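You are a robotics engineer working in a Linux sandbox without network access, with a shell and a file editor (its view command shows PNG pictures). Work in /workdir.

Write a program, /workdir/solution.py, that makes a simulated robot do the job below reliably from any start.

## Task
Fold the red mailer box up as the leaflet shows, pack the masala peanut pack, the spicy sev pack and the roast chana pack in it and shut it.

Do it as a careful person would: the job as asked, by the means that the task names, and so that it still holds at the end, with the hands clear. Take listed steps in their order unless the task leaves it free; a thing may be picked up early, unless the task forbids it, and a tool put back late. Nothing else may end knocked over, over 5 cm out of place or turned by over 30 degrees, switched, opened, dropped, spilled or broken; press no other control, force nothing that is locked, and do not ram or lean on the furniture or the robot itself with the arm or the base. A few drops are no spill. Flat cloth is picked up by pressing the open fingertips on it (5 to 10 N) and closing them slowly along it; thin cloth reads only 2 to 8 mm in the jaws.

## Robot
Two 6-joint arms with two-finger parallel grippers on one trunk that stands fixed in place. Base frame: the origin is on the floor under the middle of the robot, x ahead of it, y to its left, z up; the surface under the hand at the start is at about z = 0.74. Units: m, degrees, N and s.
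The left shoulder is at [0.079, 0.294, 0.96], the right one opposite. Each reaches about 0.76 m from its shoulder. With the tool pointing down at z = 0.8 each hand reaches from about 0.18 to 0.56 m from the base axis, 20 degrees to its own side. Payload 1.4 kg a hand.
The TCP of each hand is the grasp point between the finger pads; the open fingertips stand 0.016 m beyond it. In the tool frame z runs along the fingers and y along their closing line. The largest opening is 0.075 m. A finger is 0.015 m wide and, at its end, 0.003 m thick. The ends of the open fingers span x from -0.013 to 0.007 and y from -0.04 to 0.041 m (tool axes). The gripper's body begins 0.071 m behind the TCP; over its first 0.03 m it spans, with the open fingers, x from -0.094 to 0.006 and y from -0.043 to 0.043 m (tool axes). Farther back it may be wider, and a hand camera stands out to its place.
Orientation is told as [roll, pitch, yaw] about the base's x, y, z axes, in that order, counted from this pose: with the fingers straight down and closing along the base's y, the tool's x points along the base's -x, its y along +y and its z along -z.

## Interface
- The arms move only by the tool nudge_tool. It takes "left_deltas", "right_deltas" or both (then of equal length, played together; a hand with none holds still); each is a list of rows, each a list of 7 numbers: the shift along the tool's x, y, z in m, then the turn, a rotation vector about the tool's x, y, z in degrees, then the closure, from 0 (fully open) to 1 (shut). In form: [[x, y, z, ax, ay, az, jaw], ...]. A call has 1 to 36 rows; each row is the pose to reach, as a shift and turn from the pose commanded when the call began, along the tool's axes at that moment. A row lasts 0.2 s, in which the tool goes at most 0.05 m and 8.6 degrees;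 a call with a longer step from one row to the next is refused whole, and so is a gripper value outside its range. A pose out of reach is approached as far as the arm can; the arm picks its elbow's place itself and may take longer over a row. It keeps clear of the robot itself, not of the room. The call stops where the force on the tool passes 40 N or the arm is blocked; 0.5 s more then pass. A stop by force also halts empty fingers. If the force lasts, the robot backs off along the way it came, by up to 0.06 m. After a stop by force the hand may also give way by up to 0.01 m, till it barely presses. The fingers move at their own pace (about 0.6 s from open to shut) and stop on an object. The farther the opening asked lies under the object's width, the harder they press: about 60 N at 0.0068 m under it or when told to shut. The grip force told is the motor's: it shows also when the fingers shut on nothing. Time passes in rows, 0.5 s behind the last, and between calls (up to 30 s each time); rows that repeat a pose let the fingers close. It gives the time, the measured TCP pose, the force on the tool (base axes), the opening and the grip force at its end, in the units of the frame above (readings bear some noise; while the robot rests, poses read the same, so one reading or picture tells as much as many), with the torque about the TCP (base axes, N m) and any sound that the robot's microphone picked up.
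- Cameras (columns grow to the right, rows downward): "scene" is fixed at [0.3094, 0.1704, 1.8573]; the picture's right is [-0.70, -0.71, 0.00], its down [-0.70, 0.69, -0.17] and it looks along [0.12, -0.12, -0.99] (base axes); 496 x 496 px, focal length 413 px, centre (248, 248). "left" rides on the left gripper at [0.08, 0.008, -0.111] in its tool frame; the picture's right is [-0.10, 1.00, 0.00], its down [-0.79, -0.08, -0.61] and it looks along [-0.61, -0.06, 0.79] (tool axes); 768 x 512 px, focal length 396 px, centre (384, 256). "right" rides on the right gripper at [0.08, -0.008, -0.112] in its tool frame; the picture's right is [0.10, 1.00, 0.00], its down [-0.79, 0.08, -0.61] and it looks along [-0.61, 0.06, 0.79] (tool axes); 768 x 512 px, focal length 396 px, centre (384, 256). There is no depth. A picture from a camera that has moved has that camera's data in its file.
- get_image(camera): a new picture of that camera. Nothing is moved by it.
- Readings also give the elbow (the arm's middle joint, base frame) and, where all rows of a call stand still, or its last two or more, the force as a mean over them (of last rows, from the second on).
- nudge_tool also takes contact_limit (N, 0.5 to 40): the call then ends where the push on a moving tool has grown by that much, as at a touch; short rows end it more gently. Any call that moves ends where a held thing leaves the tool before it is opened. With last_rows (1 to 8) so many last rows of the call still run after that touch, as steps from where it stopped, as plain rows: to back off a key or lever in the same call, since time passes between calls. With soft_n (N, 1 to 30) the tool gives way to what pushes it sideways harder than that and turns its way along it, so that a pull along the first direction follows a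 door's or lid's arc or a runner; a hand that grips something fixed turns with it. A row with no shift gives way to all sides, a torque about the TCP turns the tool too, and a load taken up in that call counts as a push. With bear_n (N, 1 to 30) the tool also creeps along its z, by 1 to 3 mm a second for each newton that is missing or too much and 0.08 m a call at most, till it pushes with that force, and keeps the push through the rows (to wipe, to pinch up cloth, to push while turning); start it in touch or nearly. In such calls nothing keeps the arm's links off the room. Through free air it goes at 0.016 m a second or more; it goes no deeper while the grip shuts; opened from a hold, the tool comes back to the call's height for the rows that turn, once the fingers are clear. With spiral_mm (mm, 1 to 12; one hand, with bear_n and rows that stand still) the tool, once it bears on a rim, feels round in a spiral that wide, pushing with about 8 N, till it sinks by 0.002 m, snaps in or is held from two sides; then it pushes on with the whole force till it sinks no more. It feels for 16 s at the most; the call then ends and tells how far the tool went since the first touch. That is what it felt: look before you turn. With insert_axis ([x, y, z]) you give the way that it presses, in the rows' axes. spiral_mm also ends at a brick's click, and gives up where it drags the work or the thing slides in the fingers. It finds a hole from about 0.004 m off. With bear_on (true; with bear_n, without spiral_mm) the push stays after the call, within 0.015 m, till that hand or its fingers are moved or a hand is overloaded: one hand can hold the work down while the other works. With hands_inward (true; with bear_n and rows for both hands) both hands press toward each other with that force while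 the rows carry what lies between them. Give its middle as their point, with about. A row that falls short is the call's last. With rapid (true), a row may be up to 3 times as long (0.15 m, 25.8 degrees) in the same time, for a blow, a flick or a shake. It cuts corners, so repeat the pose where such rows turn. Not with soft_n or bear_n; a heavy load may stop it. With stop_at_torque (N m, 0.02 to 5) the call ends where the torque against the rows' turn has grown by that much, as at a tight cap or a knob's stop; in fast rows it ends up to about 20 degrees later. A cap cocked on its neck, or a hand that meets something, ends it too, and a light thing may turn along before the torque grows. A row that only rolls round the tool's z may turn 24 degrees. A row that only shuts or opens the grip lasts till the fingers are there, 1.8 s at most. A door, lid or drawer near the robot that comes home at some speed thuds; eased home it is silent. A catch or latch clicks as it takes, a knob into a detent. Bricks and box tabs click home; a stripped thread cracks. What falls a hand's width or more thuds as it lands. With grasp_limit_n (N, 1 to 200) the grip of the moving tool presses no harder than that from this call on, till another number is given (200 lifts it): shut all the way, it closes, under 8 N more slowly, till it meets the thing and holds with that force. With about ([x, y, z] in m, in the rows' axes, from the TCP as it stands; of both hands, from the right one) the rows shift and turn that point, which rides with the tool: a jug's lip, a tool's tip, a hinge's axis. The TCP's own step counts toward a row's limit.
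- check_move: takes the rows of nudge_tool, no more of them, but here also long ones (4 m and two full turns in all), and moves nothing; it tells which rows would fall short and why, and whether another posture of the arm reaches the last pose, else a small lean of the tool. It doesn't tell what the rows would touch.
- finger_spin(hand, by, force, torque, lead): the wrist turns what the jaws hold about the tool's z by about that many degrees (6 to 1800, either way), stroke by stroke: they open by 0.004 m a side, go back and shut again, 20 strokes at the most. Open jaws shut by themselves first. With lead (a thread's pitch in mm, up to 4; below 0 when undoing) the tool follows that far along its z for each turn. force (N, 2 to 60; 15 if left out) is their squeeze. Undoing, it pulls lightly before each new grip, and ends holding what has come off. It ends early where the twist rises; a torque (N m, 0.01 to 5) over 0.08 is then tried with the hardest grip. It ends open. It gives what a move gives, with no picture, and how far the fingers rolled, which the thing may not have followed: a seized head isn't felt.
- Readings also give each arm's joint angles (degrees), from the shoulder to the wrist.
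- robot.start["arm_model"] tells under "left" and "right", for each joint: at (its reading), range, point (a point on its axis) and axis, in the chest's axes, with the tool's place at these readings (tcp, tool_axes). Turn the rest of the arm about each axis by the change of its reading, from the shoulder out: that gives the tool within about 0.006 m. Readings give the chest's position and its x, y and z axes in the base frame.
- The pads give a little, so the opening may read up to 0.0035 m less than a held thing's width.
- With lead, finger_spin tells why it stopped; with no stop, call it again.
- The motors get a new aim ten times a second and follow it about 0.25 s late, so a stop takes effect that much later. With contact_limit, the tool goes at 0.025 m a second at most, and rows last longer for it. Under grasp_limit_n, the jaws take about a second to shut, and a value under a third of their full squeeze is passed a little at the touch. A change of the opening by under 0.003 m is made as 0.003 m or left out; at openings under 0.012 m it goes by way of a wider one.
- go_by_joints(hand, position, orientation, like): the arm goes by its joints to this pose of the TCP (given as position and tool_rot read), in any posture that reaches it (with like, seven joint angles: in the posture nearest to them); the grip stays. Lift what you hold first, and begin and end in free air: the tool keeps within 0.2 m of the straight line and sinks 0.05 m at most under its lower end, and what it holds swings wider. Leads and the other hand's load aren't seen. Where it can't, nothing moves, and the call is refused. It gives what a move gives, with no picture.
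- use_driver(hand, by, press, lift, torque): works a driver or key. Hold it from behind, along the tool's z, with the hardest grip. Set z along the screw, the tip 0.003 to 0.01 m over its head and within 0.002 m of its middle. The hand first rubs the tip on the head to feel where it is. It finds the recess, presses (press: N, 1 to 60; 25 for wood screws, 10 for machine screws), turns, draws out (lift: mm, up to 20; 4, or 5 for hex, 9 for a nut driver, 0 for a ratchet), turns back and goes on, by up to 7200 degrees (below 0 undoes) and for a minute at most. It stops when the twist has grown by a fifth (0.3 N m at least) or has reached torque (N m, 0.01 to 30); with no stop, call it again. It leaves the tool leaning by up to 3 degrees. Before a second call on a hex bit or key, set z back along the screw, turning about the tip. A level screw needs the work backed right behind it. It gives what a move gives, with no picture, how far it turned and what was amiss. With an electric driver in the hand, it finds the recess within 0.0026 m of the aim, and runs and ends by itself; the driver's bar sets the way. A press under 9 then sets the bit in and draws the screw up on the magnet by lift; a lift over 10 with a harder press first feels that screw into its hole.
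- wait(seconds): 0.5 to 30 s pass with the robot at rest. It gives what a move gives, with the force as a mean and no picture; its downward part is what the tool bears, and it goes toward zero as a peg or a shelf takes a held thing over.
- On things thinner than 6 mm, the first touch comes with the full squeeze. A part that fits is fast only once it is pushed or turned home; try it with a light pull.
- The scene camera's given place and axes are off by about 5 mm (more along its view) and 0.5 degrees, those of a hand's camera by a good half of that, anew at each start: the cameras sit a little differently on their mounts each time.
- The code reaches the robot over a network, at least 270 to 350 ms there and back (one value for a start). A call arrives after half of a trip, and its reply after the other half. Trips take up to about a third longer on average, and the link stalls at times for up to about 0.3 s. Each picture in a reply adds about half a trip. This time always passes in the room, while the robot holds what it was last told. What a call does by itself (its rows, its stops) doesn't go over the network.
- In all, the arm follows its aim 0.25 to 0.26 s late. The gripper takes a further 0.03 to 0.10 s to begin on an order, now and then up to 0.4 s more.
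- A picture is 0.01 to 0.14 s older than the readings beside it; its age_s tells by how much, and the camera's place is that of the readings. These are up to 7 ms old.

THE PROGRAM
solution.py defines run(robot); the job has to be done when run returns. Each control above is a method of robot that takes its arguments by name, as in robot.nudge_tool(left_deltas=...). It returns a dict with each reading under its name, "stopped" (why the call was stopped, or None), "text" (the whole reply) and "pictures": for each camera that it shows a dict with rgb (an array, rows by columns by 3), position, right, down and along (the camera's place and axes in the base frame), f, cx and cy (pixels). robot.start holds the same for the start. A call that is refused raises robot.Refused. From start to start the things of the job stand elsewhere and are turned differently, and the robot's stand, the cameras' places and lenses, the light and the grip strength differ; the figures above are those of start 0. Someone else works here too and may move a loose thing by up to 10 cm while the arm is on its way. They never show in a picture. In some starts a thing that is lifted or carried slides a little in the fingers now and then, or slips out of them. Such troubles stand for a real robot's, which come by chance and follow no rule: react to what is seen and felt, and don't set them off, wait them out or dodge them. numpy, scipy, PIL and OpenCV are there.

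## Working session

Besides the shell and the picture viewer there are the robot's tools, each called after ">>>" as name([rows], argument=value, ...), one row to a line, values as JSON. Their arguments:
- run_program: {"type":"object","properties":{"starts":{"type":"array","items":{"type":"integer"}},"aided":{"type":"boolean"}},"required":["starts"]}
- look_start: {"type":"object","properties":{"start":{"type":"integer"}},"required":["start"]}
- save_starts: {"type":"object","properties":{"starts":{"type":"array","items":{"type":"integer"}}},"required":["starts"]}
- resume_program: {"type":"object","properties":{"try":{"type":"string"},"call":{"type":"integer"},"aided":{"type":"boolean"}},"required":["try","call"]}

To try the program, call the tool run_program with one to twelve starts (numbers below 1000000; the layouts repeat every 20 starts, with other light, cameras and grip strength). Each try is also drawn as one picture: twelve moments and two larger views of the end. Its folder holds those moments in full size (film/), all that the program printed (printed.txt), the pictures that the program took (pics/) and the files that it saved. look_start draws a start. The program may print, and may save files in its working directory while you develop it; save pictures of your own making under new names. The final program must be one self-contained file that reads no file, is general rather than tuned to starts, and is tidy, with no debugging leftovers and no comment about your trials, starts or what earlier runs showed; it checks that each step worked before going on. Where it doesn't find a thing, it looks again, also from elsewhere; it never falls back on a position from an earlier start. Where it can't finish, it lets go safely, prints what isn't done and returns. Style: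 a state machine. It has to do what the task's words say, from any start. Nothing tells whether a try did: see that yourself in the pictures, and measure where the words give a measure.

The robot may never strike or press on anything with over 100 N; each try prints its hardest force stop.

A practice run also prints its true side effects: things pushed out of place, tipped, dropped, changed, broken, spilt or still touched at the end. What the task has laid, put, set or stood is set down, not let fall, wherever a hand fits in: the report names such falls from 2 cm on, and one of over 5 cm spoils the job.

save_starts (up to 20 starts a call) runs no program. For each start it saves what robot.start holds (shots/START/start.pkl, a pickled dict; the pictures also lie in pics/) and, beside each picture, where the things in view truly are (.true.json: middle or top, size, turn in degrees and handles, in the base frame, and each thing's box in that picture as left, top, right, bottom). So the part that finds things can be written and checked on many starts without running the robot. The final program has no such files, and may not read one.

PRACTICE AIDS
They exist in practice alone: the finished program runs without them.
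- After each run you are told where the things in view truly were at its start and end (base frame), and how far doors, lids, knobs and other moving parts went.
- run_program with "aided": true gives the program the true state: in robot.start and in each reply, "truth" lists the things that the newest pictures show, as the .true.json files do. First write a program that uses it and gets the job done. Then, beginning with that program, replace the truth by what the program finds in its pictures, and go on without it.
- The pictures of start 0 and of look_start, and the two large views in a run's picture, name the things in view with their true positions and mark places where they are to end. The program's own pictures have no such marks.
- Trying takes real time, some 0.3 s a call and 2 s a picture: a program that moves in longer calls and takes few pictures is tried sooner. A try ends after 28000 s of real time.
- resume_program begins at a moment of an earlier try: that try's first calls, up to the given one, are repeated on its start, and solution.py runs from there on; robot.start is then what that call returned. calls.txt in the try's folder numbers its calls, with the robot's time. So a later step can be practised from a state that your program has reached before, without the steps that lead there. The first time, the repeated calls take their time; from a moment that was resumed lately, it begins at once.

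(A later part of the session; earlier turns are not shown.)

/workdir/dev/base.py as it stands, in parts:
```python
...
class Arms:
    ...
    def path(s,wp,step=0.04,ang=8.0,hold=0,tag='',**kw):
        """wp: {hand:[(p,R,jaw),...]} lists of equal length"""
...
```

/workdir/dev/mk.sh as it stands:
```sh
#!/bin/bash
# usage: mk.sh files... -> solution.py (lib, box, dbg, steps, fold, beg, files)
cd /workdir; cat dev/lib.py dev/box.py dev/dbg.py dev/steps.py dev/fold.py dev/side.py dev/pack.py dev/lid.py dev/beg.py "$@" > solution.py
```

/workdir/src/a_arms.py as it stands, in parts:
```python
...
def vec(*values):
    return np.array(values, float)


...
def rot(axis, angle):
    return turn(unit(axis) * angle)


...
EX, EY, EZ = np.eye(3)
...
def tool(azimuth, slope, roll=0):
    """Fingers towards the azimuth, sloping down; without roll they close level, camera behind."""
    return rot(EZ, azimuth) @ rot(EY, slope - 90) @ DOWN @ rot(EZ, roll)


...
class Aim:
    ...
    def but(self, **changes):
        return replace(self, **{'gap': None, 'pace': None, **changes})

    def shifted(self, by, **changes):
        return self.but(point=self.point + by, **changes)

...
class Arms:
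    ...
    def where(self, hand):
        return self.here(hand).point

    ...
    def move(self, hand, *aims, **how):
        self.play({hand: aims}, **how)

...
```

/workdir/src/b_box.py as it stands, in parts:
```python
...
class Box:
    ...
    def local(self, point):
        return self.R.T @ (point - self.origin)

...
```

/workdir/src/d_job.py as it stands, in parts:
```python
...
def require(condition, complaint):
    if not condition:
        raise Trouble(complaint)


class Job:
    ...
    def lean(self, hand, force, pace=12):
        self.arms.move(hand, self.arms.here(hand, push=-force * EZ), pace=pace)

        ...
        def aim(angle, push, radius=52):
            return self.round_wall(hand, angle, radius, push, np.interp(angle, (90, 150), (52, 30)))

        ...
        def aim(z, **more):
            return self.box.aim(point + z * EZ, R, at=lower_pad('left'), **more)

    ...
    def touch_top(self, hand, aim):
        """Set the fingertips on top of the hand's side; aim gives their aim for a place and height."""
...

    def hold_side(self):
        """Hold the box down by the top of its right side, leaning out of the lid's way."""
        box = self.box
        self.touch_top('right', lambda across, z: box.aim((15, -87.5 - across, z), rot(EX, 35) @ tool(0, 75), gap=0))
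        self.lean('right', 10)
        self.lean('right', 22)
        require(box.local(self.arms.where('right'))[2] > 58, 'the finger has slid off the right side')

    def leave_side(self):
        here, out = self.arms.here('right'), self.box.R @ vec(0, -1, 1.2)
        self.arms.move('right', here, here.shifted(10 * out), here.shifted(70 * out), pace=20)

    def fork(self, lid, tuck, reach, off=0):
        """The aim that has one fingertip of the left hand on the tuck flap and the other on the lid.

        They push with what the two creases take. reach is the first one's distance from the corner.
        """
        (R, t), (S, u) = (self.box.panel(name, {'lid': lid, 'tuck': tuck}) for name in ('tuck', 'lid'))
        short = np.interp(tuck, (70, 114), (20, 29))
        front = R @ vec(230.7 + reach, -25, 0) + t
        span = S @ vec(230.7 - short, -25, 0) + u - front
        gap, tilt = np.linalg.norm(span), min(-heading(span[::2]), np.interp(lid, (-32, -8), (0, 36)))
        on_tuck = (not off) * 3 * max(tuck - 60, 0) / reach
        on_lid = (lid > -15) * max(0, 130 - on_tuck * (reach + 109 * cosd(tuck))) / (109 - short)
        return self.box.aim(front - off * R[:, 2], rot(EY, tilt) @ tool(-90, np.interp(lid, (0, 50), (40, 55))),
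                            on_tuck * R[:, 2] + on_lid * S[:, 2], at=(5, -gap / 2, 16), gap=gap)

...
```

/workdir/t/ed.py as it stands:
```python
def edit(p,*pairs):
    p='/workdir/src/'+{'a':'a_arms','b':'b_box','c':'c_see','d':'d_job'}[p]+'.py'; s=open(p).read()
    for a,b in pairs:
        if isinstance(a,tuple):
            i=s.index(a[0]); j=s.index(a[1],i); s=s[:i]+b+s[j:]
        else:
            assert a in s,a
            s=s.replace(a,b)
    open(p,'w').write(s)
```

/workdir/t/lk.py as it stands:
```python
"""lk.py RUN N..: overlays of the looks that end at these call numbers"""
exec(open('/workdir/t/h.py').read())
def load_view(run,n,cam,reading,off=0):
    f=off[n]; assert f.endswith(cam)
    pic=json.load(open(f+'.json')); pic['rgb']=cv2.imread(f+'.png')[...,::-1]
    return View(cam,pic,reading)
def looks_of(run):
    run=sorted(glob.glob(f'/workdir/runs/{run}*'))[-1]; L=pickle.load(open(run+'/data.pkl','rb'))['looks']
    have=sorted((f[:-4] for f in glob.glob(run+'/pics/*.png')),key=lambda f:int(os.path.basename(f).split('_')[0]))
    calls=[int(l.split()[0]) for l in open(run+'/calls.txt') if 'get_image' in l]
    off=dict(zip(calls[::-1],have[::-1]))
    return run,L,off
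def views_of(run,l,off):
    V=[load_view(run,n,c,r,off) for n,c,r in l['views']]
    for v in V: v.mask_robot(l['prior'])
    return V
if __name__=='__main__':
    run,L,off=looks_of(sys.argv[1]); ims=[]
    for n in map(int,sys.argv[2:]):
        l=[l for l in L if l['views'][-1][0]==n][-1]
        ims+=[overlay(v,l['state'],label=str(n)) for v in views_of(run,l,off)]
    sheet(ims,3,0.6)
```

```bash
cd /workdir; cat src/a_arms.py src/b_box.py
```

```text
"""Fold the red mailer box up, pack the three snack packs in it and shut it.

Lengths are in mm, angles in degrees and forces in N; only the calls to the robot use metres.
The box frame has its origin under the middle of the base, X towards the lid and Y to the left.
"""
import re
from collections import Counter, namedtuple
from dataclasses import dataclass, replace

import cv2
import numpy as np
from scipy.ndimage import map_coordinates
from scipy.optimize import least_squares
from scipy.spatial.distance import cdist
from scipy.spatial.transform import Rotation


class Trouble(Exception):
    """A step did not go as planned."""


# ------------------------------------------------------------------------------------ geometry

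def vec(*values):
    return np.array(values, float)


def unit(v):
    return v / np.linalg.norm(v)


def sind(angle):
    return np.sin(np.radians(angle))


def cosd(angle):
    return np.cos(np.radians(angle))


def heading(v):
    return np.degrees(np.arctan2(v[1], v[0]))


def turn(v):
    """The rotation matrix of a rotation vector."""
    angle = np.linalg.norm(v)
    if angle < 1e-9:
        return np.eye(3)
    K = np.array([[0, -v[2], v[1]], [v[2], 0, -v[0]], [-v[1], v[0], 0]]) / angle
    return np.eye(3) + sind(angle) * K + (1 - cosd(angle)) * K @ K


def rot(axis, angle):
    return turn(unit(axis) * angle)


def turn_of(R):
    return Rotation.from_matrix(R).as_rotvec(degrees=True)


EX, EY, EZ = np.eye(3)
TABLE = 740.0


# ---------------------------------------------------------------------------------------- arms

HANDS = ('left', 'right')
SIDE = {'left': 1, 'right': -1}
OPEN = 75.0
TIP = vec(0, 0, 16)
DOWN = np.diag([-1.0, 1, -1])
JOINT_LOW = vec(-148, -88, 2, -88, 2, -118)
JOINT_HIGH = vec(173, 118, 175, 88, 178, 118)
JOINT_STIFFNESS = vec(80, 80, 80, 10, 10, 10) * 1000  # N mm per radian


def tool(azimuth, slope, roll=0):
    """Fingers towards the azimuth, sloping down; without roll they close level, camera behind."""
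    return rot(EZ, azimuth) @ rot(EY, slope - 90) @ DOWN @ rot(EZ, roll)


def foot(hand):
    """Where the arm's first axis passes the shoulder."""
    return vec(60, 300 * SIDE[hand], 960)


def forward(hand, q):
    """The TCP, the tool's axes, and a point and the axis of each joint."""
    s = SIDE[hand]
    out = vec(cosd(q[0]), -s * sind(q[0]), 0)
    across = vec(-out[1], out[0], 0)

    def link(angle):
        return sind(angle) * out + cosd(angle) * EZ

    shoulder = foot(hand) + 20 * out
    elbow = shoulder + 264 * link(q[1])
    bend = elbow + 245 * link(q[1] + q[2]) + 60 * link(q[1] + q[2] - 90)
    pitch = q[1] + q[2] + q[3]
    wrist, up = bend + 74 * link(pitch), link(pitch - 90)
    z = rot(s * up, q[4] - 90) @ link(pitch)
    x = rot(-s * z, q[5]) @ -up
    points = np.array([foot(hand), shoulder, elbow, bend, wrist, wrist])
    axes = np.array([-s * EZ, across, across, across, s * up, -s * z])
    return wrist + 166 * z + 44 * x, np.c_[x, np.cross(z, x), z], points, axes


def inverse(hand, tcp, R):
    """The joint angles for a pose of the tool; one that is too far gives a stretched arm."""
    s, z = SIDE[hand], R[:, 2]
    wrist = tcp + R @ vec(-44, 0, -166) - foot(hand)
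    out = unit(wrist * (1, 1, 0))
    pitch = np.arctan2(-z[2], z @ out)
    r, h = wrist @ out - 20 - 74 * np.cos(pitch), wrist[2] + 74 * np.sin(pitch)
    upper, fore, span = 264, np.hypot(245, 60), np.hypot(r, h)
    first = np.arctan2(h, r) + np.arccos(np.clip(
        (upper ** 2 + span ** 2 - fore ** 2) / (2 * upper * span), -1, 1))
    second = np.arctan2(h - upper * np.sin(first), r - upper * np.cos(first)) - np.arctan2(60, 245)
    unrolled = -(np.sin(pitch) * out + np.cos(pitch) * EZ)
    return np.degrees([
        -s * np.arctan2(out[1], out[0]), np.pi / 2 - first, first - second, pitch + second,
        np.pi / 2 + s * np.arcsin(np.clip(z @ np.cross(EZ, out), -1, 1)),
        -s * np.arctan2(np.cross(unrolled, R[:, 0]) @ z, unrolled @ R[:, 0])])


def read_pose(reading, hand):
    R = Rotation.from_euler('xyz', reading[hand + '_tool_rot'], degrees=True).as_matrix() @ DOWN
    return vec(*reading[hand + '_position']) * 1000, R


def read_joints(reading, hand):
    return np.delete(reading[hand + '_joint angles'], 2)


def true_pose(reading, hand, offset):
    """The pose of the tool, given how far each joint is from its reading."""
    q, (p, R) = read_joints(reading, hand), read_pose(reading, hand)
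    (p0, R0), (p1, R1) = forward(hand, q)[:2], forward(hand, q + offset)[:2]
    return p + p1 - p0, R1 @ R0.T @ R


@dataclass
class Aim:
    """Where the point `at` of the tool is to be, how the tool is turned, and what it pushes with.

    gap is the opening of the jaws (None keeps it) and pace the longest row on the way there.
    """
    point: np.ndarray
    R: np.ndarray
    at: np.ndarray = (0, 0, 16)
    push: np.ndarray = (0, 0, 0)
    gap: float = None
    pace: float = None

    def __post_init__(self):
        self.point, self.at, self.push = vec(*self.point), vec(*self.at), vec(*self.push)

    @property
    def tcp(self):
        return self.point - self.R @ self.at

    def but(self, **changes):
        return replace(self, **{'gap': None, 'pace': None, **changes})

    def shifted(self, by, **changes):
        return self.but(point=self.point + by, **changes)

    def turned(self, pivot, R, **changes):
        return self.but(point=pivot + R @ (self.point - pivot), R=R @ self.R, **changes)


def leeway(hand, aim):
    """How many degrees the aim leaves to a joint's limit or to a nearly stretched elbow."""
    q = inverse(hand, aim.tcp, aim.R)
    return min((q - JOINT_LOW).min(), (JOINT_HIGH - q).min(), q[2] - 25)


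class Arms:
    """Moves the two soft arms by aims in true room coordinates."""

    def __init__(self, robot):
        self.robot, self.reading = robot, robot.start
        self.offset = {hand: np.zeros(6) for hand in HANDS}
        self.sent = {hand: read_pose(self.reading, hand) for hand in HANDS}
        self.gap = {hand: min(OPEN, self.width(hand)) for hand in HANDS}
        self.aim = {hand: Aim(*self.sent[hand], at=(0, 0, 0)) for hand in HANDS}
        self.unsure, self.clicks = set(HANDS), 0

    def width(self, hand):
        return self.reading[hand + '_grip_width'] * 1000

    def here(self, hand, **changes):
        """The hand's last aim, moved to where the hand has got to and without a push."""
        p, R = true_pose(self.reading, hand, self.offset[hand])
        return self.aim[hand].but(**{'point': p + R @ self.aim[hand].at, 'push': (0, 0, 0), **changes})

    def where(self, hand):
        return self.here(hand).point

    def joints(self, hand, aim):
        """Joint angles for an aim; at a joint's limit the tool leans so as to keep to the point."""
        low, high = JOINT_LOW + self.offset[hand], JOINT_HIGH + self.offset[hand]
        low[2] = 20
        q = inverse(hand, aim.tcp, aim.R)
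        if np.all((low < q) & (q < high)):
            return q

        def miss(q):
            p, R = forward(hand, q)[:2]
            return np.r_[p + R @ aim.at - aim.point, 0.5 * turn_of(R @ aim.R.T)]

        best = least_squares(miss, np.clip(q, low + 1, high - 1), bounds=(low, high), xtol=1e-4)
        if np.linalg.norm(best.fun[3:]) > 0.5 * 20:
            raise Trouble(f'the {hand} hand cannot reach {aim.point.round()}')
        return best.x

    def command(self, hand, aim):
        """The pose to ask for, so that the joints give way to the aim under its push."""
        q = self.joints(hand, aim)
        _, _, points, axes = forward(hand, q)
        give = np.degrees(np.cross(axes, aim.point - points) @ aim.push / JOINT_STIFFNESS)
        return forward(hand, np.clip(q + give - self.offset[hand], JOINT_LOW, JOINT_HIGH))[:2]

    def rows(self, hand, aims, pace, bend):
        """The poses and openings, row by row, that lead through the aims."""
        rows, (p0, R0), gap0 = [], self.sent[hand], self.gap[hand]
        for aim in aims:
            p, R = self.command(hand, aim)
            gap, v = gap0 if aim.gap is None else aim.gap, turn_of(R0.T @ R)
            n = int(np.ceil(max(1, np.linalg.norm(p - p0) / (aim.pace or pace), np.linalg.norm(v) / bend)))
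            rows += [(p0 + (p - p0) * k, R0 @ turn(v * k), gap0 + (gap - gap0) * k)
                     for k in np.arange(1, n + 1) / n]
            p0, R0, gap0 = p, R, gap
        return rows

    def play(self, paths, pace=40, bend=8, rest=0, **options):
        """Take the hands through their aims side by side."""
        rows = {hand: self.rows(hand, aims, pace, bend) for hand, aims in paths.items()}
        self.aim.update({hand: aims[-1] for hand, aims in paths.items()})
        count = max(map(len, rows.values())) + rest
        for hand in rows:
            rows[hand] += rows[hand][-1:] * (count - len(rows[hand]))
        self.send(rows, count, **options)

    def send(self, rows, count, holding=False, **options):
        """Send rows; a stop is trouble, unless card merely slid from between the fingers."""
        done = 0
        while done < count:
            last, deltas = min(done + 36, count), {}
            for hand in rows:
                p0, R0 = self.sent[hand]
                deltas[hand + '_deltas'] = [
                    np.r_[R0.T @ (p - p0) / 1000, turn_of(R0.T @ R), np.clip(1 - gap / OPEN, 0, 1)].tolist()
                    for p, R, gap in rows[hand][done:last]]
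            try:
                self.reading = self.robot.nudge_tool(**deltas, **options)
            except self.robot.Refused as refusal:
                raise Trouble(f'a move was refused: {refusal}')
            self.clicks += str(self.reading.get('heard')).count('click')
            stop = self.reading['stopped'] or '; '.join(
                f'{key}: {text}' for key, text in self.reading.items() if 'reach' in key)
            slid = 'left the tool' in stop and not holding and re.search(r'row (\d+)', stop)
            if slid:
                last, holding = done + max(0, int(slid[1]) - 1), True
            for hand in rows:
                p, R, self.gap[hand] = rows[hand][max(0, last - 1)]
                self.sent[hand] = read_pose(self.reading, hand) if stop else (p, R)
            if stop:
                self.unsure |= set(rows)
                if not slid:
                    raise Trouble(stop)
            done = last

    def move(self, hand, *aims, **how):
        self.play({hand: aims}, **how)

    def jaws(self, hand, gap, force=200):
        """Open or shut the fingers where they are, and wait for them."""
        self.send({hand: [(*self.sent[hand], gap)]}, 1, grasp_limit_n=force)

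    def settle(self, hand):
        """Command the pose that the hand has, so that later shifts count from a known pose."""
        p, R = read_pose(self.reading, hand)
        angles = Rotation.from_matrix(R @ DOWN).as_euler('xyz', degrees=True)
        try:
            self.reading = self.robot.go_by_joints(
                hand=hand, position=(p / 1000).tolist(), orientation=angles.tolist(),
                like=list(self.reading[hand + '_joint angles']))
        except self.robot.Refused:
            return
        self.sent[hand] = p, R
        self.unsure.discard(hand)

    def swing(self, **goals):
        """Move through free air, along straight lines in the joints."""
        paths = {}
        for hand, aims in goals.items():
            if hand in self.unsure:
                self.settle(hand)
            q0, paths[hand] = inverse(hand, *self.sent[hand]) + self.offset[hand], []
            for aim in aims:
                q, (p0, R0) = self.joints(hand, aim), forward(hand, q0)[:2]
                n = int(np.ceil(max(1, np.linalg.norm(aim.tcp - p0) / 38, np.abs(q - q0).max() / 10,
                                    np.linalg.norm(turn_of(R0.T @ aim.R)) / 7.4)))
                paths[hand] += [Aim(*forward(hand, q0 + (q - q0) * k / n)[:2], (0, 0, 0), gap=aim.gap)
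                                for k in range(1, n)] + [aim]
                q0 = q
        self.play(paths, pace=49, bend=8.5)


# ----------------------------------------------------------------------------------------- box

CARD = 2.7
HALF_X, HALF_Y = 56.4, 93.2


def cut_blank():
    """For each panel its parent, its crease (axis and place) and its outline in the flat blank."""
    def mirrored(half):
        return half + [(x, -y) for x, y in half[::-1]]

    notch = [(-121.6 + 10 * sind(a), 10 * cosd(a)) for a in (0, 25, 50, 75)]
    corner = [(264 + 25 * sind(a), 52 + 25 * cosd(a)) for a in (0, 22, 45, 68, 90)]
    panels = {
        'base': (None, None, mirrored([(-HALF_X, HALF_Y), (HALF_X, HALF_Y)])),
        'front': ('base', (0, -HALF_X), mirrored([(-HALF_X, 89.8), (-121.6, 89.8)] + notch)),
        'back': ('base', (0, HALF_X), mirrored([(HALF_X, 89.8), (121.7, 89.8)])),
        'lid': ('back', (0, 121.7), mirrored([(121.7, 81.6), (230.7, 81.6)])),
        'tuck': ('lid', (0, 230.7), mirrored([(230.7, 77)] + corner))}
    ear = [(60, 89.8), (60, 139), (63, 142), (104, 142), (117.3, 118), (119.5, 89.8)]
    wing = [(123, 81.6), (128, 100), (138, 113), (151, 124.5), (171, 137), (204, 137), (223.5, 81.6)]
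    for side, s in SIDE.items():
        for name, parent, crease, outline in (
                ('front ear', 'front', 89.8, [(-x, y) for x, y in ear]),
                ('back ear', 'back', 89.8, ear),
                ('wing', 'lid', 81.6, wing),
                ('outer', 'base', HALF_Y, [(-58.2, HALF_Y), (-58.2, 158.3), (58.2, 158.3), (58.2, HALF_Y)]),
                ('top', f'{side} outer', 158.3, [(-54, 158.3), (-54, 165.3), (54, 165.3), (54, 158.3)]),
                ('inner', f'{side} top', 165.3, [(-54, 165.3), (-51, 228.3), (51, 228.3), (54, 165.3)])):
            panels[f'{side} {name}'] = parent, (1, s * crease), [(x, s * y) for x, y in outline]
    return panels


def crease_of(name):
    """A point of the panel's crease in the flat blank, and the way from it into the panel."""
    axis, place = PANELS[name][1]
    out = np.eye(3)[axis] * np.sign(place)
    return out * abs(place) + EZ * CARD / 2, out


PANELS = cut_blank()
NAMES = list(PANELS)
CREASES = {name: (crease_of(name)[0], np.cross(crease_of(name)[1], EZ)) for name in NAMES[1:]}


def fold(angles):
    """For each panel the turn and shift that take its flat coordinates to the box frame."""
    frames = {'base': (np.eye(3), np.zeros(3))}
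    for name, (point, axis) in CREASES.items():
        R, t = frames[PANELS[name][0]]
        bend = turn(axis * angles.get(name, 0))
        frames[name] = R @ bend, t + R @ (point - bend @ point)
    return frames


class Box:
    """Where the box stands and how far each crease is folded."""

    def __init__(self, x, y, yaw):
        self.angles = dict.fromkeys(CREASES, 0.0)
        self.place(x, y, yaw)

    def place(self, x, y, yaw):
        self.pose, self.origin, self.R = vec(x, y, yaw), vec(x, y, TABLE), rot(EZ, yaw)

    def world(self, point):
        return self.origin + self.R @ vec(*point)

    def local(self, point):
        return self.R.T @ (point - self.origin)

    def panel(self, name, angles=()):
        """The frame of a panel, with some creases taken to be folded otherwise."""
        return fold({**self.angles, **dict(angles)})[name]

    def aim(self, point, R, push=(0, 0, 0), **more):
        """An aim that is given in the box frame."""
        return Aim(self.world(point), self.R @ R, push=self.R @ vec(*push), **more)
```

```bash
cd /workdir; ls keep; cp -r src keep/src_101; python t/ed.py 2>/dev/null; cat t/hook.py | head -120; cat t/sum.py; cat t/sh.py; cat t/mk.sh
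```

```text
dev_075
src_081
src_085
src_087
src_090
src_091
src_096


# ================================================================= development hooks (not in the final file)
import inspect as _inspect, pickle as _pickle, time as _time, traceback as _tb
np.set_printoptions(precision=1,suppress=True,linewidth=250)
_LOG=open('log.txt','w'); CTX={'n':0,'truth':{},'lags':[],'looks':[]}
_print=print
def log(*a): _print(*a,file=_LOG); _LOG.flush()
TN={'front wall':'front','back wall':'back','lid':'lid','tuck flap':'tuck'}
for _s in HANDS:
    for _a,_b in(('front ear','front ear'),('back ear','back ear'),('outer wall','outer'),('wall top','top'),('inner wall','inner'),('lid wing','wing')): TN[f'{_s} {_a}']=f'{_s} {_b}'
SHORT={n:(n.split()[0][0].upper()+''.join(w[0] for w in n.split()[1:]) if ' ' in n else n) for n in CREASES}
def _tag():
    f=_inspect.currentframe().f_back.f_back; out=[]
    while f:
        if f.f_code.co_qualname.startswith('Job.') and '<' not in f.f_code.co_qualname: out.append(f'{f.f_code.co_name}:{f.f_lineno-JOB0}')
        f=f.f_back
    return '/'.join(out[:2])
class Counted:
    def __init__(s,robot): s._r=robot
    def __getattr__(s,k):
        v=getattr(s._r,k)
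        if k in('start','Refused'): return v
        def call(**a):
            CTX['n']+=1; r=v(**a)
            if k=='get_image':
                CTX['truth'].update({t['name']:t for t in r.get('truth') or []})
            else:
                CTX['truth']={}
                ex={k:v for k,v in r.items() if not any(k==h+'_'+x for h in HANDS for x in ('position','tool_rot','wrist_force','wrist_torque','grip_width','grip_force','joint angles','elbow')) and k not in('text','time','truth','pictures','chest position','chest axes') and 'allow a turn' not in k and 'mean force' not in k and k!='stops so far' and v}
                if ex: log('  !',CTX['n'],_tag(),str(ex)[:260])
            return r
        return call
def true_box():
    T=CTX['truth']; ang={TN[n[15:]]:t['now'] for n,t in T.items() if 'now' in t}; b=T.get('red mailer box'); box=CTX['job'].box
    return ang,(vec(b['centre'][0]*1000,b['centre'][1]*1000,box.pose[2]+(b['yaw']+90-box.pose[2]+90)%180-90,b['tilt']) if b else None)
def peek(cam='scene',tag=''):
    if not CFG.get('aided',1): return
    CTX['job'].eyes.robot.get_image(camera=cam); ang,b=true_box()
    log('  SEE',f"#{CTX['n']}",tag,b,' '.join(f'{SHORT[k]}{v:.0f}' for k,v in ang.items() if abs(v)>.6))
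_play,_look,_take,_fit,_jaws=Arms.play,Eyes.look,Eyes.take,Eyes.fit,Arms.jaws
def play(self,paths,**o):
    tag=_tag(); before={h:read_joints(self.reading,h) for h in HANDS}; sent=dict(self.sent); rows={h:self.rows(h,a,o.get('pace',40),o.get('bend',8)) for h,a in paths.items()}
    try: return _play(self,paths,**o)
    finally:
        box=CTX['job'].box; free=_inspect.currentframe().f_back.f_code.co_name=='swing'
        for h in paths:
            w=self.where(h); e=box.R.T@(w-self.aim[h].point); q,qc=read_joints(self.reading,h),inverse(h,*self.sent[h])
            CTX['lags'].append(dict(hand=h,tag=tag,free=free,q=q,before=before[h],path=np.array([inverse(h,*sent[h])]+[inverse(h,p,R) for p,R,_ in rows[h]]),push=self.aim[h].push,F=self.reading[h+'_wrist_force'],qi=inverse(h,*read_pose(self.reading,h))))
            log(f"{'s' if free else 'm'} #{CTX['n']} {tag} {h[0]} at{box.local(w).round().astype(int)} e{e.round().astype(int)} w{self.width(h):.0f}")
        for k,cam in CFG.get('peek',{}).items():
            if not free and tag.startswith(k): peek(cam if cam!='hand' else list(paths)[0],tag)
def jaws(self,hand,*a):
    r=_jaws(self,hand,*a); log(f"j #{CTX['n']} {_tag()} {hand[0]} {a} w{self.width(hand):.1f}"); return r
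def take(self,camera):
    v=_take(self,camera); v.n=CTX['n']; return v
def fit(self,views,prior,spread):
    r=_fit(self,views,prior,spread); CTX['match']=CTX.get('match','')+f' {r[0]:.2f}'
    CTX['looks'].append(dict(views=[(v.n,v.camera,{k:x for k,x in v.reading.items() if k not in('pictures','arm_model','truth','text')}) for v in views],prior=prior,spread=spread,cov=self.covariance,state=r.state,match=r.match,truth=true_box(),tag=_tag())); return r
def look(self,*c,**k):
    CTX['match']=''; unsure=[n for n,d in self.doubt.items() if d>3.01]
    try: return _look(self,*c,**k)
    finally:
        ang,b=true_box(); A=self.box.angles
        s=' '.join(f'{SHORT[n]}{A[n]:.0f}'+(f'({ang[n]:.0f})' if n in ang and abs(ang[n]-A[n])>2 else '')+(f'~{self.doubt[n]:.0f}' if self.doubt[n]>3.5 else '') for n in CREASES if n in unsure or n in ang and abs(ang[n]-A[n])>5)
        log(f"L #{CTX['n']} {_tag()} {''.join(x[0] for x in c)}{CTX['match']} {self.box.pose.round().astype(int)}",'' if b is None else f'd{self.box.pose-b[:3]}'+(f' tilt{b[3]}' if b[3] else ''),s)
Arms.play,Eyes.look,Eyes.take,Eyes.fit,Arms.jaws=play,look,take,fit,jaws
def _dump(job):
    plain=lambda o:{k:v for k,v in vars(o).items() if k not in('robot','arms','box','eyes','views')}
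    a=plain(job.arms); a['aim']={h:vars(x) for h,x in a['aim'].items()}; a['reading']={k:v for k,v in a['reading'].items() if k not in('pictures','arm_model')}
    return dict(n=CTX['n'],arms=a,box=plain(job.box),eyes=plain(job.eyes),job=plain(job))
_init,_run,_bring=Job.__init__,run,Job.bring_box
INDEX={s.name:k for k,s in enumerate(STATES)}
def init(self,robot):
    _init(self,robot); CTX['job']=self
    if CFG.get('resume'):
        d=_pickle.load(open('/workdir/runs/%s/state%s.pkl'%CFG['resume'][:2],'rb')); CTX['n']=d['n']; K=CFG['resume'][-1]
        self.found,self.pressed,self.packed=K>0,{s for s,k in(('left',5),('right',7)) if K>k},set(list(TINTS)[:max(0,K-12)])
        for o,k in((self.arms,'arms'),(self.box,'box'),(self.eyes,'eyes'),(self,'job')): vars(o).update(d[k])
        self.arms.aim={h:Aim(**x) for h,x in self.arms.aim.items()}; exec(CFG.get('set',''))
def bring(job,pose):
    name=_inspect.currentframe().f_back.f_locals['state'].name; k=INDEX.get(name,-1); seen=CTX.setdefault('dumped',Counter())
    log(f"== {k if k>=0 else 99} {name} #{CTX['n']} t{job.arms.reading['time']:.0f} real{_time.time()-T0:.0f}")
    _pickle.dump(_dump(job),open(f"state{k if k>=0 else 99}{'_%d'%seen[k] if seen[k] else ''}.pkl",'wb')); seen[k]+=1
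    if k>CFG.get('last',99): raise StopIteration
    _bring(job,pose)
Job.__init__,Job.bring_box=init,bring
def print(*a): log('  PRINT',*a); _print(*a)
T0=_time.time()
if CFG.get('resume'): STATES=STATES[CFG['resume'][-1]:]
TRIES=CFG.get('tries',TRIES)
def run(robot):
    try: _run(Counted(robot)); log('END')
    except StopIteration: log('STOP')
    except Exception: log(_tb.format_exc()); raise
    finally:
        j=CTX['job']; log(f"t{j.arms.reading['time']:.0f} real{_time.time()-T0:.0f} calls{CTX['n']} off",j.arms.offset['left'],j.arms.offset['right'])
        _pickle.dump({k:CTX[k] for k in('lags','looks')},open('data.pkl','wb'))
"""sum.py N [M]: short summary of the logs of runs N..M"""
import sys,glob,re
lo=int(sys.argv[1]); hi=int(sys.argv[2]) if len(sys.argv)>2 else 999
for d in sorted(glob.glob('/workdir/runs/*')):
    n=int(d.split('/')[-1][:3])
    if not lo<=n<=hi: continue
    print('#####',d.split('/')[-1]); st=''; cl=0
    try: lines=open(d+'/log.txt').read().split('\n')
    except OSError: continue
    D=[[float(x) for x in m.split()] for m in re.findall(r' d\[([^\]]*)\]',' '.join(lines))]; import numpy as np
    C=np.median(D,0) if D else np.zeros(3); print('  common',C.round(1),end=' ')
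    for l in lines:
        l=re.sub(r' +',' ',l).replace('[ ','[').replace("'",'')
        if l.startswith('=='): st=l.split(' t')[0] if 0 else re.sub(r'== (\d+) .* (#\d+).*',r'<\1 \2>',l); print(st,end=' '); continue
        show=False
        if l.startswith('L'):
            m=re.search(r' [slr]+((?: \d\.\d\d)+)',l); ms=[float(x) for x in m[1].split()] if m else [0]
            dd=re.search(r'd\[([^\]]*)\]',l); e=[abs(float(x)-c) for x,c in zip(dd[1].split(),C)] if dd else [0,0,0]
            bad=[x for x in re.findall(r'(\w+?)(-?\d+)\((-?\d+)\)',l) if abs(int(x[1])-int(x[2]))>(14 if x[0] in('Lt','Li','Rt','Ri') or x[0][-1]=='e' else 7)]
            show=len(ms)>1 or ms[-1]<0.65 or max(e[:2])>6 or e[2]>3 or bad
        elif l.startswith(' !'): show='click' not in l and 'left the tool' not in l; l=l[:170]
        elif l[:2] in('m ','s '):
            e=[abs(int(x)) for x in re.search(r' e\[([^\]]*)\]',l)[1].split()]; show=max(e)>(22 if l[0]=='m' else 12)
        elif l.startswith('j') or l.startswith(' SEE'): show=False
        else: show=bool(l.strip())
        if show: print("\n "+l[:200],end="")
    print()
"""compact view of the shut step: sh.py RUN"""
import sys,re,glob,numpy as np
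for f in sorted(glob.glob(f'/workdir/runs/{sys.argv[1]}*/log.txt')):
    print(f[14:-8]); T=open(f).read(); T=T[T.find('== 15'):].split('\n'); m=''
    for l in T:
        if l.startswith('m ') : m=re.sub(r':\d+\S*','',l[2:])
        elif l.startswith('  SEE'):
            g=lambda k:(re.search(r' '+k+r'(-?\d+)',l) or [0,'nan'])[1]
            L,Tk=float(g('lid')),float(g('tuck')); p=np.array(re.search(r'at\[(.*?)\]',m)[1].split(),float)
            r=np.radians; C=np.array([55.5-109*np.sin(r(L)),66.65+109*np.cos(r(L))]); a=p[::2]-C; q=r(L+Tk)
            print(m,re.search(r'\[.*?\]|None',l)[0],'L',g('lid'),'T',g('tuck'),'w',g('Lw'),g('Rw'),f'd{a@(-np.sin(q),np.cos(q)):.0f} off{a@(np.cos(q),np.sin(q))-1.35:.0f}')
        elif l[:2] in('L ','  ','=='): print(l[:190])
#!/bin/bash
# mk.sh "dict(last=3, resume=('076_start0',4), peek={'flick':'hand'})" [extra.py] -> solution.py with hooks;  mk.sh final -> without
cd /workdir; cat src/*.py > solution.py
if [ "$1" != final ]; then
  printf "\n\nCFG=%s\nJOB0=%d\n" "${1:-{\}}" $(cat src/[abc]*.py | wc -l) >> solution.py
  [ -n "$2" ] && cat "$2" >> solution.py
  cat t/hook.py >> solution.py
fi
python -c "compile(open('solution.py').read(),'s','exec')"
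python t/smoke.py
```

```bash
cd /workdir; cat t/ed.py; cat t/wing.py; for r in 087 090 091 095; do for d in runs/${r}_*; do echo -n "$d: "; grep -E '^L .*inspect' $d/log.txt | grep -oE '[LR]w[0-9-]+(\([0-9-]+\))?' | tr '\n' ' '; echo; done; done; grep -n "deeper = " keep/src_0*/d_job.py
```

```text
def edit(p,*pairs):
    p='/workdir/src/'+{'a':'a_arms','b':'b_box','c':'c_see','d':'d_job'}[p]+'.py'; s=open(p).read()
    for a,b in pairs:
        if isinstance(a,tuple):
            i=s.index(a[0]); j=s.index(a[1],i); s=s[:i]+b+s[j:]
        else:
            assert a in s,a
            s=s.replace(a,b)
    open(p,'w').write(s)
exec(open('/workdir/t/lk.py').read().split("if __name__")[0])
for d in sorted(glob.glob(f'/workdir/runs/{sys.argv[1]}*')):
    try: L=pickle.load(open(d+'/data.pkl','rb'))['looks']
    except OSError: continue
    print(d[-8:])
    for name in sys.argv[2:] or('left wing','right wing','lid'):
        out=[];last=None
        for l in L:
            e=l['state'][ANGLES][list(CREASES).index(name)]; t=l['truth'][0].get(name)
            if t is not None and abs(t)>20 and (last is None or abs(t-last[1])>1.5 or abs(e-last[0])>2.5): out.append(f"{l['tag'].split('/')[-1].split(':')[0]}#{l['views'][-1][0]} {e:.0f}({t:.0f})"); last=e,t
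        if out: print('  ',name,*out)
runs/087_start10: Lw84 
runs/087_start3: 
runs/087_start4: 
runs/087_start5: 
runs/087_start6: 
runs/087_start7: Lw81 Lw80(89) Rw81(89) Lw80(89) Rw81(89) 
runs/087_start8: 
runs/087_start9: Lw87 
runs/090_start11: 
runs/090_start12: Lw93 Lw93(87) Rw93(87) 
runs/090_start13: 
runs/090_start14: 
runs/090_start15: Lw93 Lw88 Rw84 
runs/090_start16: 
runs/091_start11: Lw93 Lw93 Rw93 
runs/091_start13: Lw97 Lw97(89) Lw97(89) Lw97(89) Lw96(89) Lw96(89) Rw87 Lw90 Rw87 Lw87 Rw87(89) 
runs/091_start14: Lw93 Rw94(86) Rw92(86) Lw91 Rw93(89) Lw92(90) Rw93(89) Lw94(90) Rw93(89) 
runs/091_start16: Lw97 Lw96(90) Rw94(84) Lw91 Rw85(89) Lw90 Rw85(89) Lw96 Rw85(89) 
runs/091_start17: Rw99 Lw100 Lw99(105) Rw99(105) Lw100(104) Rw100(104) 
runs/091_start18: Lw94 Lw94(88) 
runs/091_start19: Lw100 Rw90(85) Rw84(91) Lw100 Rw84(91) Lw100 Rw84(91) Lw101 Rw84(91) 
runs/091_start8: Rw97 Lw100 Rw97(86) Rw97(86) Rw97(89) Lw99 Rw97(89) Lw103(100) Rw97(89) Lw103(100) Rw97(89) 
runs/095_start14: Rw92(86) 
keep/src_090/d_job.py:585:        deeper = self.on_lid('lid', {}, (184, s * 40, CARD), R, gap=10)
keep/src_091/d_job.py:588:        deeper = self.on_lid('lid', {}, (184, s * 40, CARD), R, gap=10)
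keep/src_096/d_job.py:591:        deeper = self.on_lid('lid', {}, (184, s * 40, CARD), R, gap=10 if self.repeats else 13.5)
```

```bash
cd /workdir; for r in 087 090 091; do python t/wing.py $r 'left wing' 'right wing' | cut -c1-170; done 2>&1 | grep -B1 wing | grep -v '^--'
```

```text
_start10
   left wing fold_left_wing#336 84(83) shut#436 81(89)
   right wing fold_right_wing#313 88(89)
7_start7
   left wing fold_left_wing#311 81(80) shut#410 80(89)
   right wing fold_right_wing#288 80(81) shut#410 81(89)
7_start9
   left wing fold_left_wing#311 87(87) stow#359 86(84) shut#410 84(89)
   right wing fold_right_wing#288 86(87)
_start11
   right wing hover#299 0(34)
_start12
   left wing inspect#356 93(92) inspect#356 70(92) hover#359 93(92) inspect#396 93(87) inspect#417 90(87) shut#463 88(89)
   right wing fold_right_wing#325 92(94) inspect#417 93(87) hover#420 89(87) inspect#444 86(87) shut#463 87(89)
_start15
   left wing inspect#375 93(91) inspect#415 92(87) hover#439 88(87) shut#513 87(89)
   right wing fold_right_wing#344 88(90) inspect#436 88(85) back_off#463 84(85) shut#513 85(89)
_start11
   left wing inspect#344 93(93) inspect#344 65(93) hover#347 93(93) carry_by_side#367 93(88) inspect#414 90(86) hover#438 87(86) shut#481 86(89)
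   right wing fold_right_wing#311 91(93) inspect#435 90(89)
_start13
   left wing inspect#350 97(97) inspect#350 72(97) hover#353 97(97) inspect#390 97(89) hover#479 90(89) hover#494 87(89)
   right wing fold_right_wing#319 90(92) inspect#411 90(85) inspect#438 87(85) shut#457 88(89)
_start14
   left wing inspect#368 93(93) inspect#368 66(93) inspect#368 93(93) inspect#408 92(90)
   right wing fold_right_wing#337 93(94) inspect#429 94(86) shut#475 93(88)
_start16
   left wing inspect#424 97(96) inspect#464 96(90) hover#488 93(90) shut#531 98(90) shut#531 112(90) shut#531 91(90) shut#531 45(90) shut#531 91(90) shut#531 104(90) shut
   right wing inspect#400 92(94) inspect#485 94(84) hover#488 85(84) shut#531 84(89) shut#531 81(89) shut#531 84(89) shut#531 102(89) shut#531 84(89) shut#531 56(89) shut
_start17
   left wing inspect#364 100(100) shut#494 99(105) shut#517 99(103) back_off#536 99(104)
   right wing fold_right_wing#333 97(101) fold_right_wing#333 67(101) fold_right_wing#333 55(101) inspect#340 99(101) inspect#425 101(98) shut#471 99(101) shut#494 99(105
_start18
   left wing inspect#357 94(94) inspect#398 94(88) hover#411 92(88) inspect#448 89(88)
   right wing fold_right_wing#326 94(95) inspect#420 94(90) shut#490 92(96)
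_start19
   left wing inspect#375 100(100) inspect#375 -148(100) inspect#375 100(100) shut#482 94(100) shut#482 99(100) shut#482 107(100) shut#482 101(100) shut#482 -71(100) shut#
   right wing fold_right_wing#344 89(91) inspect#436 90(85) hover#439 87(85) inspect#463 84(85) shut#482 84(91) shut#482 92(91) shut#482 84(91) shut#482 97(91) shut#482 8
1_start8
   left wing inspect#328 100(100) inspect#328 -32(100) inspect#328 100(100) shut#437 42(100) shut#437 99(100) shut#437 124(100) shut#437 99(100) shut#437 139(100) shut#43
   right wing inspect#304 97(97) inspect#391 97(86) shut#437 97(89) shut#437 183(89) shut#437 97(89) shut#437 44(89) shut#437 97(89) shut#437 103(89) shut#437 97(89) shut
```

```bash
cd /workdir; cat > /tmp/e1.py <<'EOF'
import sys; sys.path.insert(0,'/workdir/t')
from ed import edit
edit('d',(("    def hold_side(self):","    def fork(self"),'''    def hold_side(self):
        """Hold the box down with one finger on top of its right side, clear of the wing that comes in beside it.

        The other finger shuts against the side from outside, which draws the first one back from the inner edge.
        """
        arms, box, R = self.arms, self.box, rot(EX, 35) @ tool(0, 75)

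        def claw(gap):
            return {'gap': gap, 'at': (0, gap / 2, 16)}

        self.touch_top('right', lambda across, z: box.aim((15, -88 - across, z), R, **claw(17)))
        self.lean('right', 8)
        arms.move('right', arms.here('right').but(push=-8 * EZ, **claw(7)), rest=2)
        self.lean('right', 22)
        require(box.local(arms.where('right'))[2] > 58, 'the finger has slid off the right side')

    def leave_side(self):
        here, out = self.arms.here('right'), self.box.R @ vec(0, -1, 1.2)
        self.arms.move('right', here, here.shifted(5 * out, gap=15), here.shifted(70 * out), pace=20)

'''))
EOF
python /tmp/e1.py; t/mk.sh "dict(last=15,tries=1,resume=('095_start14',15),peek={'follow':'scene','shut':'scene','hold_side':'right'})"; cat /tmp/set9.txt; ALL=1 SET="POSE0=(418,70,24); LID0=-36; MORE={'tuck':65,'left wing':88}; $(cat /tmp/set9.txt)" python t/dry.py 0 15 15 | tail -20
```

```text
Trouble while trying to shut the lid: the box is not to be made out
smoke ok
JOB.box.place(*POSE0); JOB.found=True; JOB.arms.clicks=4
JOB.box.angles.update({'front':90,'back':90,'lid':LID0,'right wing':88,**{f'{h} {p}':a for h in HANDS for p,a in (('outer',90),('top',85),('inner',95),('front ear',90),('back ear',90))}},**MORE); JOB.park()
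0 hover:108/touch_top:532/hold_side:751/shut:824 r.f19-wingR:10
0 follow:781/lead_tuck_in:814/shut:829 l.f27-tuck:0
0 follow:781/lead_tuck_in:814/shut:829 l.f27-tuck:5
0 follow:781/lead_tuck_in:814/shut:829 l.f31-tuck:0 l.body-tuck:0
0 follow:781/lead_tuck_in:814/shut:829 l.body-tuck:0 l.f74-tuck:0
0 follow:781/lead_tuck_in:814/shut:829 l.f74-tuck:0 l.body-tuck:2
0 shut:835 l.f42-wingL:0
calls, rows, pictures [29, 177, 10]
```

>>> resume_program(try="095_start14", call=471, aided=true)

```text
start 14: the program ran to its end; ended at 1000 s after 64 calls; force stops 0; side effects: none; picture: runs/102_start14/film.png
truly, at the start (base frame, m): red mailer box middle [0.382, 0.169, 0.741], turned -104.0 degrees; masala peanut pack middle [0.342, -0.178, 0.757], turned -101.0 degrees; red mailer box inside top [0.386, 0.168, 0.743], turned -104.0 degrees; spicy sev pack middle [0.417, -0.188, 0.757], turned -98.0 degrees; roast chana pack middle [0.493, -0.198, 0.757], turned -95.0 degrees; red mailer box right front ear middle [0.269, 0.079, 0.741], turned to -0.0 degrees (shut 90.0, open 0.0); red mailer box right outer wall middle [0.352, 0.047, 0.741], turned to -0.0 degrees (shut 90.0, open 0.0); pack tray middle [0.417, -0.188, 0.747], turned -98.0 degrees; red mailer box right wall top middle [0.343, 0.012, 0.741], turned to 0.0 degrees (shut 90.0, open 0.0); red mailer box front wall middle [0.296, 0.191, 0.741], turned to 0.0 degrees (shut 90.0, open 0.0); red mailer box right inner wall middle [0.335, -0.022, 0.741], turned to 0.0 degrees (shut 90.0, open 0.0); red mailer box right back ear middle [0.439, 0.037, 0.741], turned to 0.0 degrees (shut 90.0, open 0.0); red mailer box back wall middle [0.469, 0.148, 0.741], turned to -0.0 degrees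 (shut 90.0, open 0.0); red mailer box left front ear middle [0.325, 0.302, 0.741], turned to -0.0 degrees (shut 90.0, open 0.0); red mailer box left outer wall middle [0.413, 0.292, 0.741], turned to -0.0 degrees (shut 90.0, open 0.0); red mailer box right lid wing middle [0.528, 0.024, 0.741], turned to 0.0 degrees (shut 90.0, open 0.0)
truly, at the end (base frame, m): red mailer box middle [0.422, 0.066, 0.741], turned -65.0 degrees; pack tray middle [0.417, -0.188, 0.747], turned -98.0 degrees; red mailer box right wall top middle [0.461, -0.016, 0.806], turned to 93.1 degrees (shut 90.0, open 0.0); red mailer box right outer wall middle [0.462, -0.019, 0.774], turned to 89.6 degrees (shut 90.0, open 0.0); red mailer box right lid wing middle [0.458, -0.009, 0.78], turned to 89.1 degrees (shut 90.0, open 0.0); red mailer box right inner wall middle [0.459, -0.013, 0.774], turned to 86.2 degrees (shut 90.0, open 0.0); red mailer box left wall top middle [0.384, 0.147, 0.807], turned to 82.8 degrees (shut 90.0, open 0.0); red mailer box front wall middle [0.371, 0.042, 0.774], turned to 89.2 degrees (shut 90.0, open 0.0); red mailer box left outer wall middle [0.383, 0.15, 0.774], turned to 89.6 degrees (shut 90.0, open 0.0); red mailer box tuck flap middle [0.374, 0.043, 0.773], turned to 88.4 degrees (shut 90.0, open 0.0); red mailer box left inner wall middle [0.386, 0.144, 0.775], turned to 96.5 degrees (shut 90.0, open 0.0); red mailer box left lid wing middle [0.389, 0.14, 0.78], turned to 89.9 degrees (shut 90.0, open 0.0); red mailer box lid middle [0.423, 0.066, 0.804], turned to 91.2 degrees (shut 90.0, open 0.0); red mailer box back wall middle [0.473, 0.089, 0.774], turned to 91.1 degrees (shut 90.0, open 0.0)
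truly, parts that move: red mailer box right front ear turns from 90 (shut) to 0 (open) degrees: -0 at the start, -0 to -0 on the way, -0 at the end; red mailer box right outer wall turns from 90 (shut) to 0 (open) degrees: -0 at the start, -0 to 90.4 on the way, 89.6 at the end; red mailer box right wall top turns from 90 (shut) to 0 (open) degrees: 0 at the start, 0 to 94.5 on the way, 93.1 at the end; red mailer box front wall turns from 90 (shut) to 0 (open) degrees: 0 at the start, 0 to 91.2 on the way, 89.2 at the end; red mailer box right inner wall turns from 90 (shut) to 0 (open) degrees: 0 at the start, 0 to 93.4 on the way, 86.2 at the end; red mailer box right back ear turns from 90 (shut) to 0 (open) degrees: 0 at the start, 0 to 90 on the way, 89.5 at the end; red mailer box back wall turns from 90 (shut) to 0 (open) degrees: -0 at the start, -0 to 91.2 on the way, 91.1 at the end; red mailer box left front ear turns from 90 (shut) to 0 (open) degrees: -0 at the start, -0 to -0 on the way, -0 at the end
The box is folded, packed and shut.
```

```bash
cd /workdir; python t/sh.py 102; grep -E "hold_side" runs/102_start14/log.txt | cut -c1-200; ls runs/102_start14/pics | head -30
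```

```text
102_start14
== 15 shut the lid #471 t909 real1
L #474 confirm:104/hover:109 sr 0.89 [417  65  24] d[-6.4  2.2  1.3] Rw92(86)
#477 hold_side r at[ 14 -89  65] e[0 0 0] w8 [423.  63.  23.   0.] L -36 T 65 w nan 86 d-27 off-137
L #482 confirm:104/hover:109 sl 0.70 0.72 [416  65  25] d[-6.6  2.1  1.6] Rw92(86) Rt85(94) Ri95(86)
#487 follow l at[121 -26 200] e[-2 -1  0] w52 [423.  63.  23.   0.] L -36 T 65 w 90 86 d39 off22
#489 follow l at[103 -24 187] e[-2  1 -2] w52 [423.  63.  23.   0.] L -35 T 65 w 90 86 d34 off1
#491 follow l at[ 67 -25 196] e[-2  0  1] w52 [423.  63.  23.   0.] L -20 T 65 w 90 86 d37 off-1
#493 follow l at[ 36 -25 192] e[-3  0  2] w52 [423.  63.  23.   0.] L -11 T 77 w 90 86 d44 off-1
#495 follow l at[ 12 -25 180] e[-1  0  1] w52 [423.  63.  23.   0.] L -3 T 90 w 90 86 d49 off1
#497 follow l at[-12 -24 163] e[-2  1 -1] w49 [423.  63.  23.   0.] L 11 T 97 w 90 86 d48 off3
#499 follow l at[-25 -23 145] e[-2  3 -2] w46 [423.  63.  23.   0.] L 22 T 104 w 90 86 d45 off4
#501 follow l at[-27 -25 130] e[ 5  2 -1] w40 [423.  63.  23.   0.] L 27 T 118 w 90 86 d47 off6
#503 follow l at[-28 -25 128] e[ 9  2 -2] w43 [423.  63.  23.   0.] L 27 T 119 w 90 86 d49 off7
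#505 follow l at[-30 -26 128] e[11  1 -2] w43 [423.  63.  23.   0.] L 28 T 118 w 90 86 d48 off8
#507 follow l at[-26 -27 121] e[22 -1  6] w38 [423.  63.  23.   0.] L 28 T 127 w 90 86 d51 off8
#509 follow l at[-27 -28 120] e[29 -3 11] w38 [423.  63.  23.   0.] L 28 T 129 w 90 86 d52 off11
#511 follow l at[-38 -27 112] e[20 -1  9] w38 [423.  63.  23.   0.] L 38 T 123 w 90 88 d47 off10
#513 follow l at[-45 -26 100] e[17 -1  9] w38 [423.  63.  23.   0.] L 48 T 121 w 90 88 d43 off10
#515 follow l at[-49 -26  89] e[15 -1 10] w38 [423.  63.  23.   0.] L 54 T 121 w 90 88 d43 off11
  ! 517 follow:781/lead_tuck_in:814 {'stopped': 'stopped in row 1 (left hand): the held thing left the tool; the commanded pose is now the measured one', 'stopped in row 1 (left hand)': 'the
#518 follow l at[-50 -24  78] e[15  0 11] w37 [423.  65.  25.   0.] L 63 T 118 w 90 89 d38 off8
#520 shut l at[-22 -22  67] e[-4  3 -5] w75 [422.  66.  25.   0.] L 91 T 88 w 90 89 d-3 off-33
#522 shut l at[-23 -20  64] e[-5  5 -6] w75 [422.  66.  25.   0.] L 91 T 88 w 90 89 d0 off-32
#524 shut l at[-15 -22 149] e[-2  3 -6] w74 [422.  66.  25.   0.] L 91 T 88 w 90 89 d-85 off-38
L #531 shut:836 slr 0.84 0.87 0.86 [415  68  26] d[-6.6  1.6  1.1] lid89 tuck87~5 Rt85(93) Ri95(86)
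L #535 inspect:101 slr 0.80 [417  69  26] d[-5.4  3.   1. ] tuck87~4 Rt85(93) Ri95(86)
  PRINT The box is folded, packed and shut.
m #475 touch_top:534/hold_side:751 r at[ 14 -89  67] e[-1 -1  7] w17
m #476 lean:127/hold_side:752 r at[ 14 -90  65] e[-1 -1 -2] w18
m #477 hold_side:753/shut:824 r at[ 14 -89  65] e[0 0 0] w8
  SEE #478 hold_side:753/shut:824 [423.  63.  23.   0.] Rt86 Ro90 Ri93 Rw86 back90 front90 lid-36 tuck65 Lt83 Li96
m #479 lean:127/hold_side:754 r at[ 12 -90  61] e[-1 -1 -4] w8
528_right.json
528_right.png
530_scene.json
530_scene.png
531_right.json
531_right.png
535_right.json
535_right.png
538_scene.json
538_scene.png
539_left.json
539_left.png
545_scene.json
545_scene.png
547_scene.json
547_scene.png
549_scene.json
549_scene.png
551_scene.json
551_scene.png
553_scene.json
553_scene.png
555_scene.json
555_scene.png
557_scene.json
557_scene.png
559_scene.json
559_scene.png
561_scene.json
561_scene.png
```

```bash
cd /workdir; python - <<'EOF'
import cv2,numpy as np
a=cv2.imread('runs/102_start14/pics/535_right.png'); b=cv2.imread('runs/102_start14/pics/531_right.png')
cv2.imwrite('/tmp/a.png',np.vstack([b,a]))
EOF
```

```text
(no output)
```

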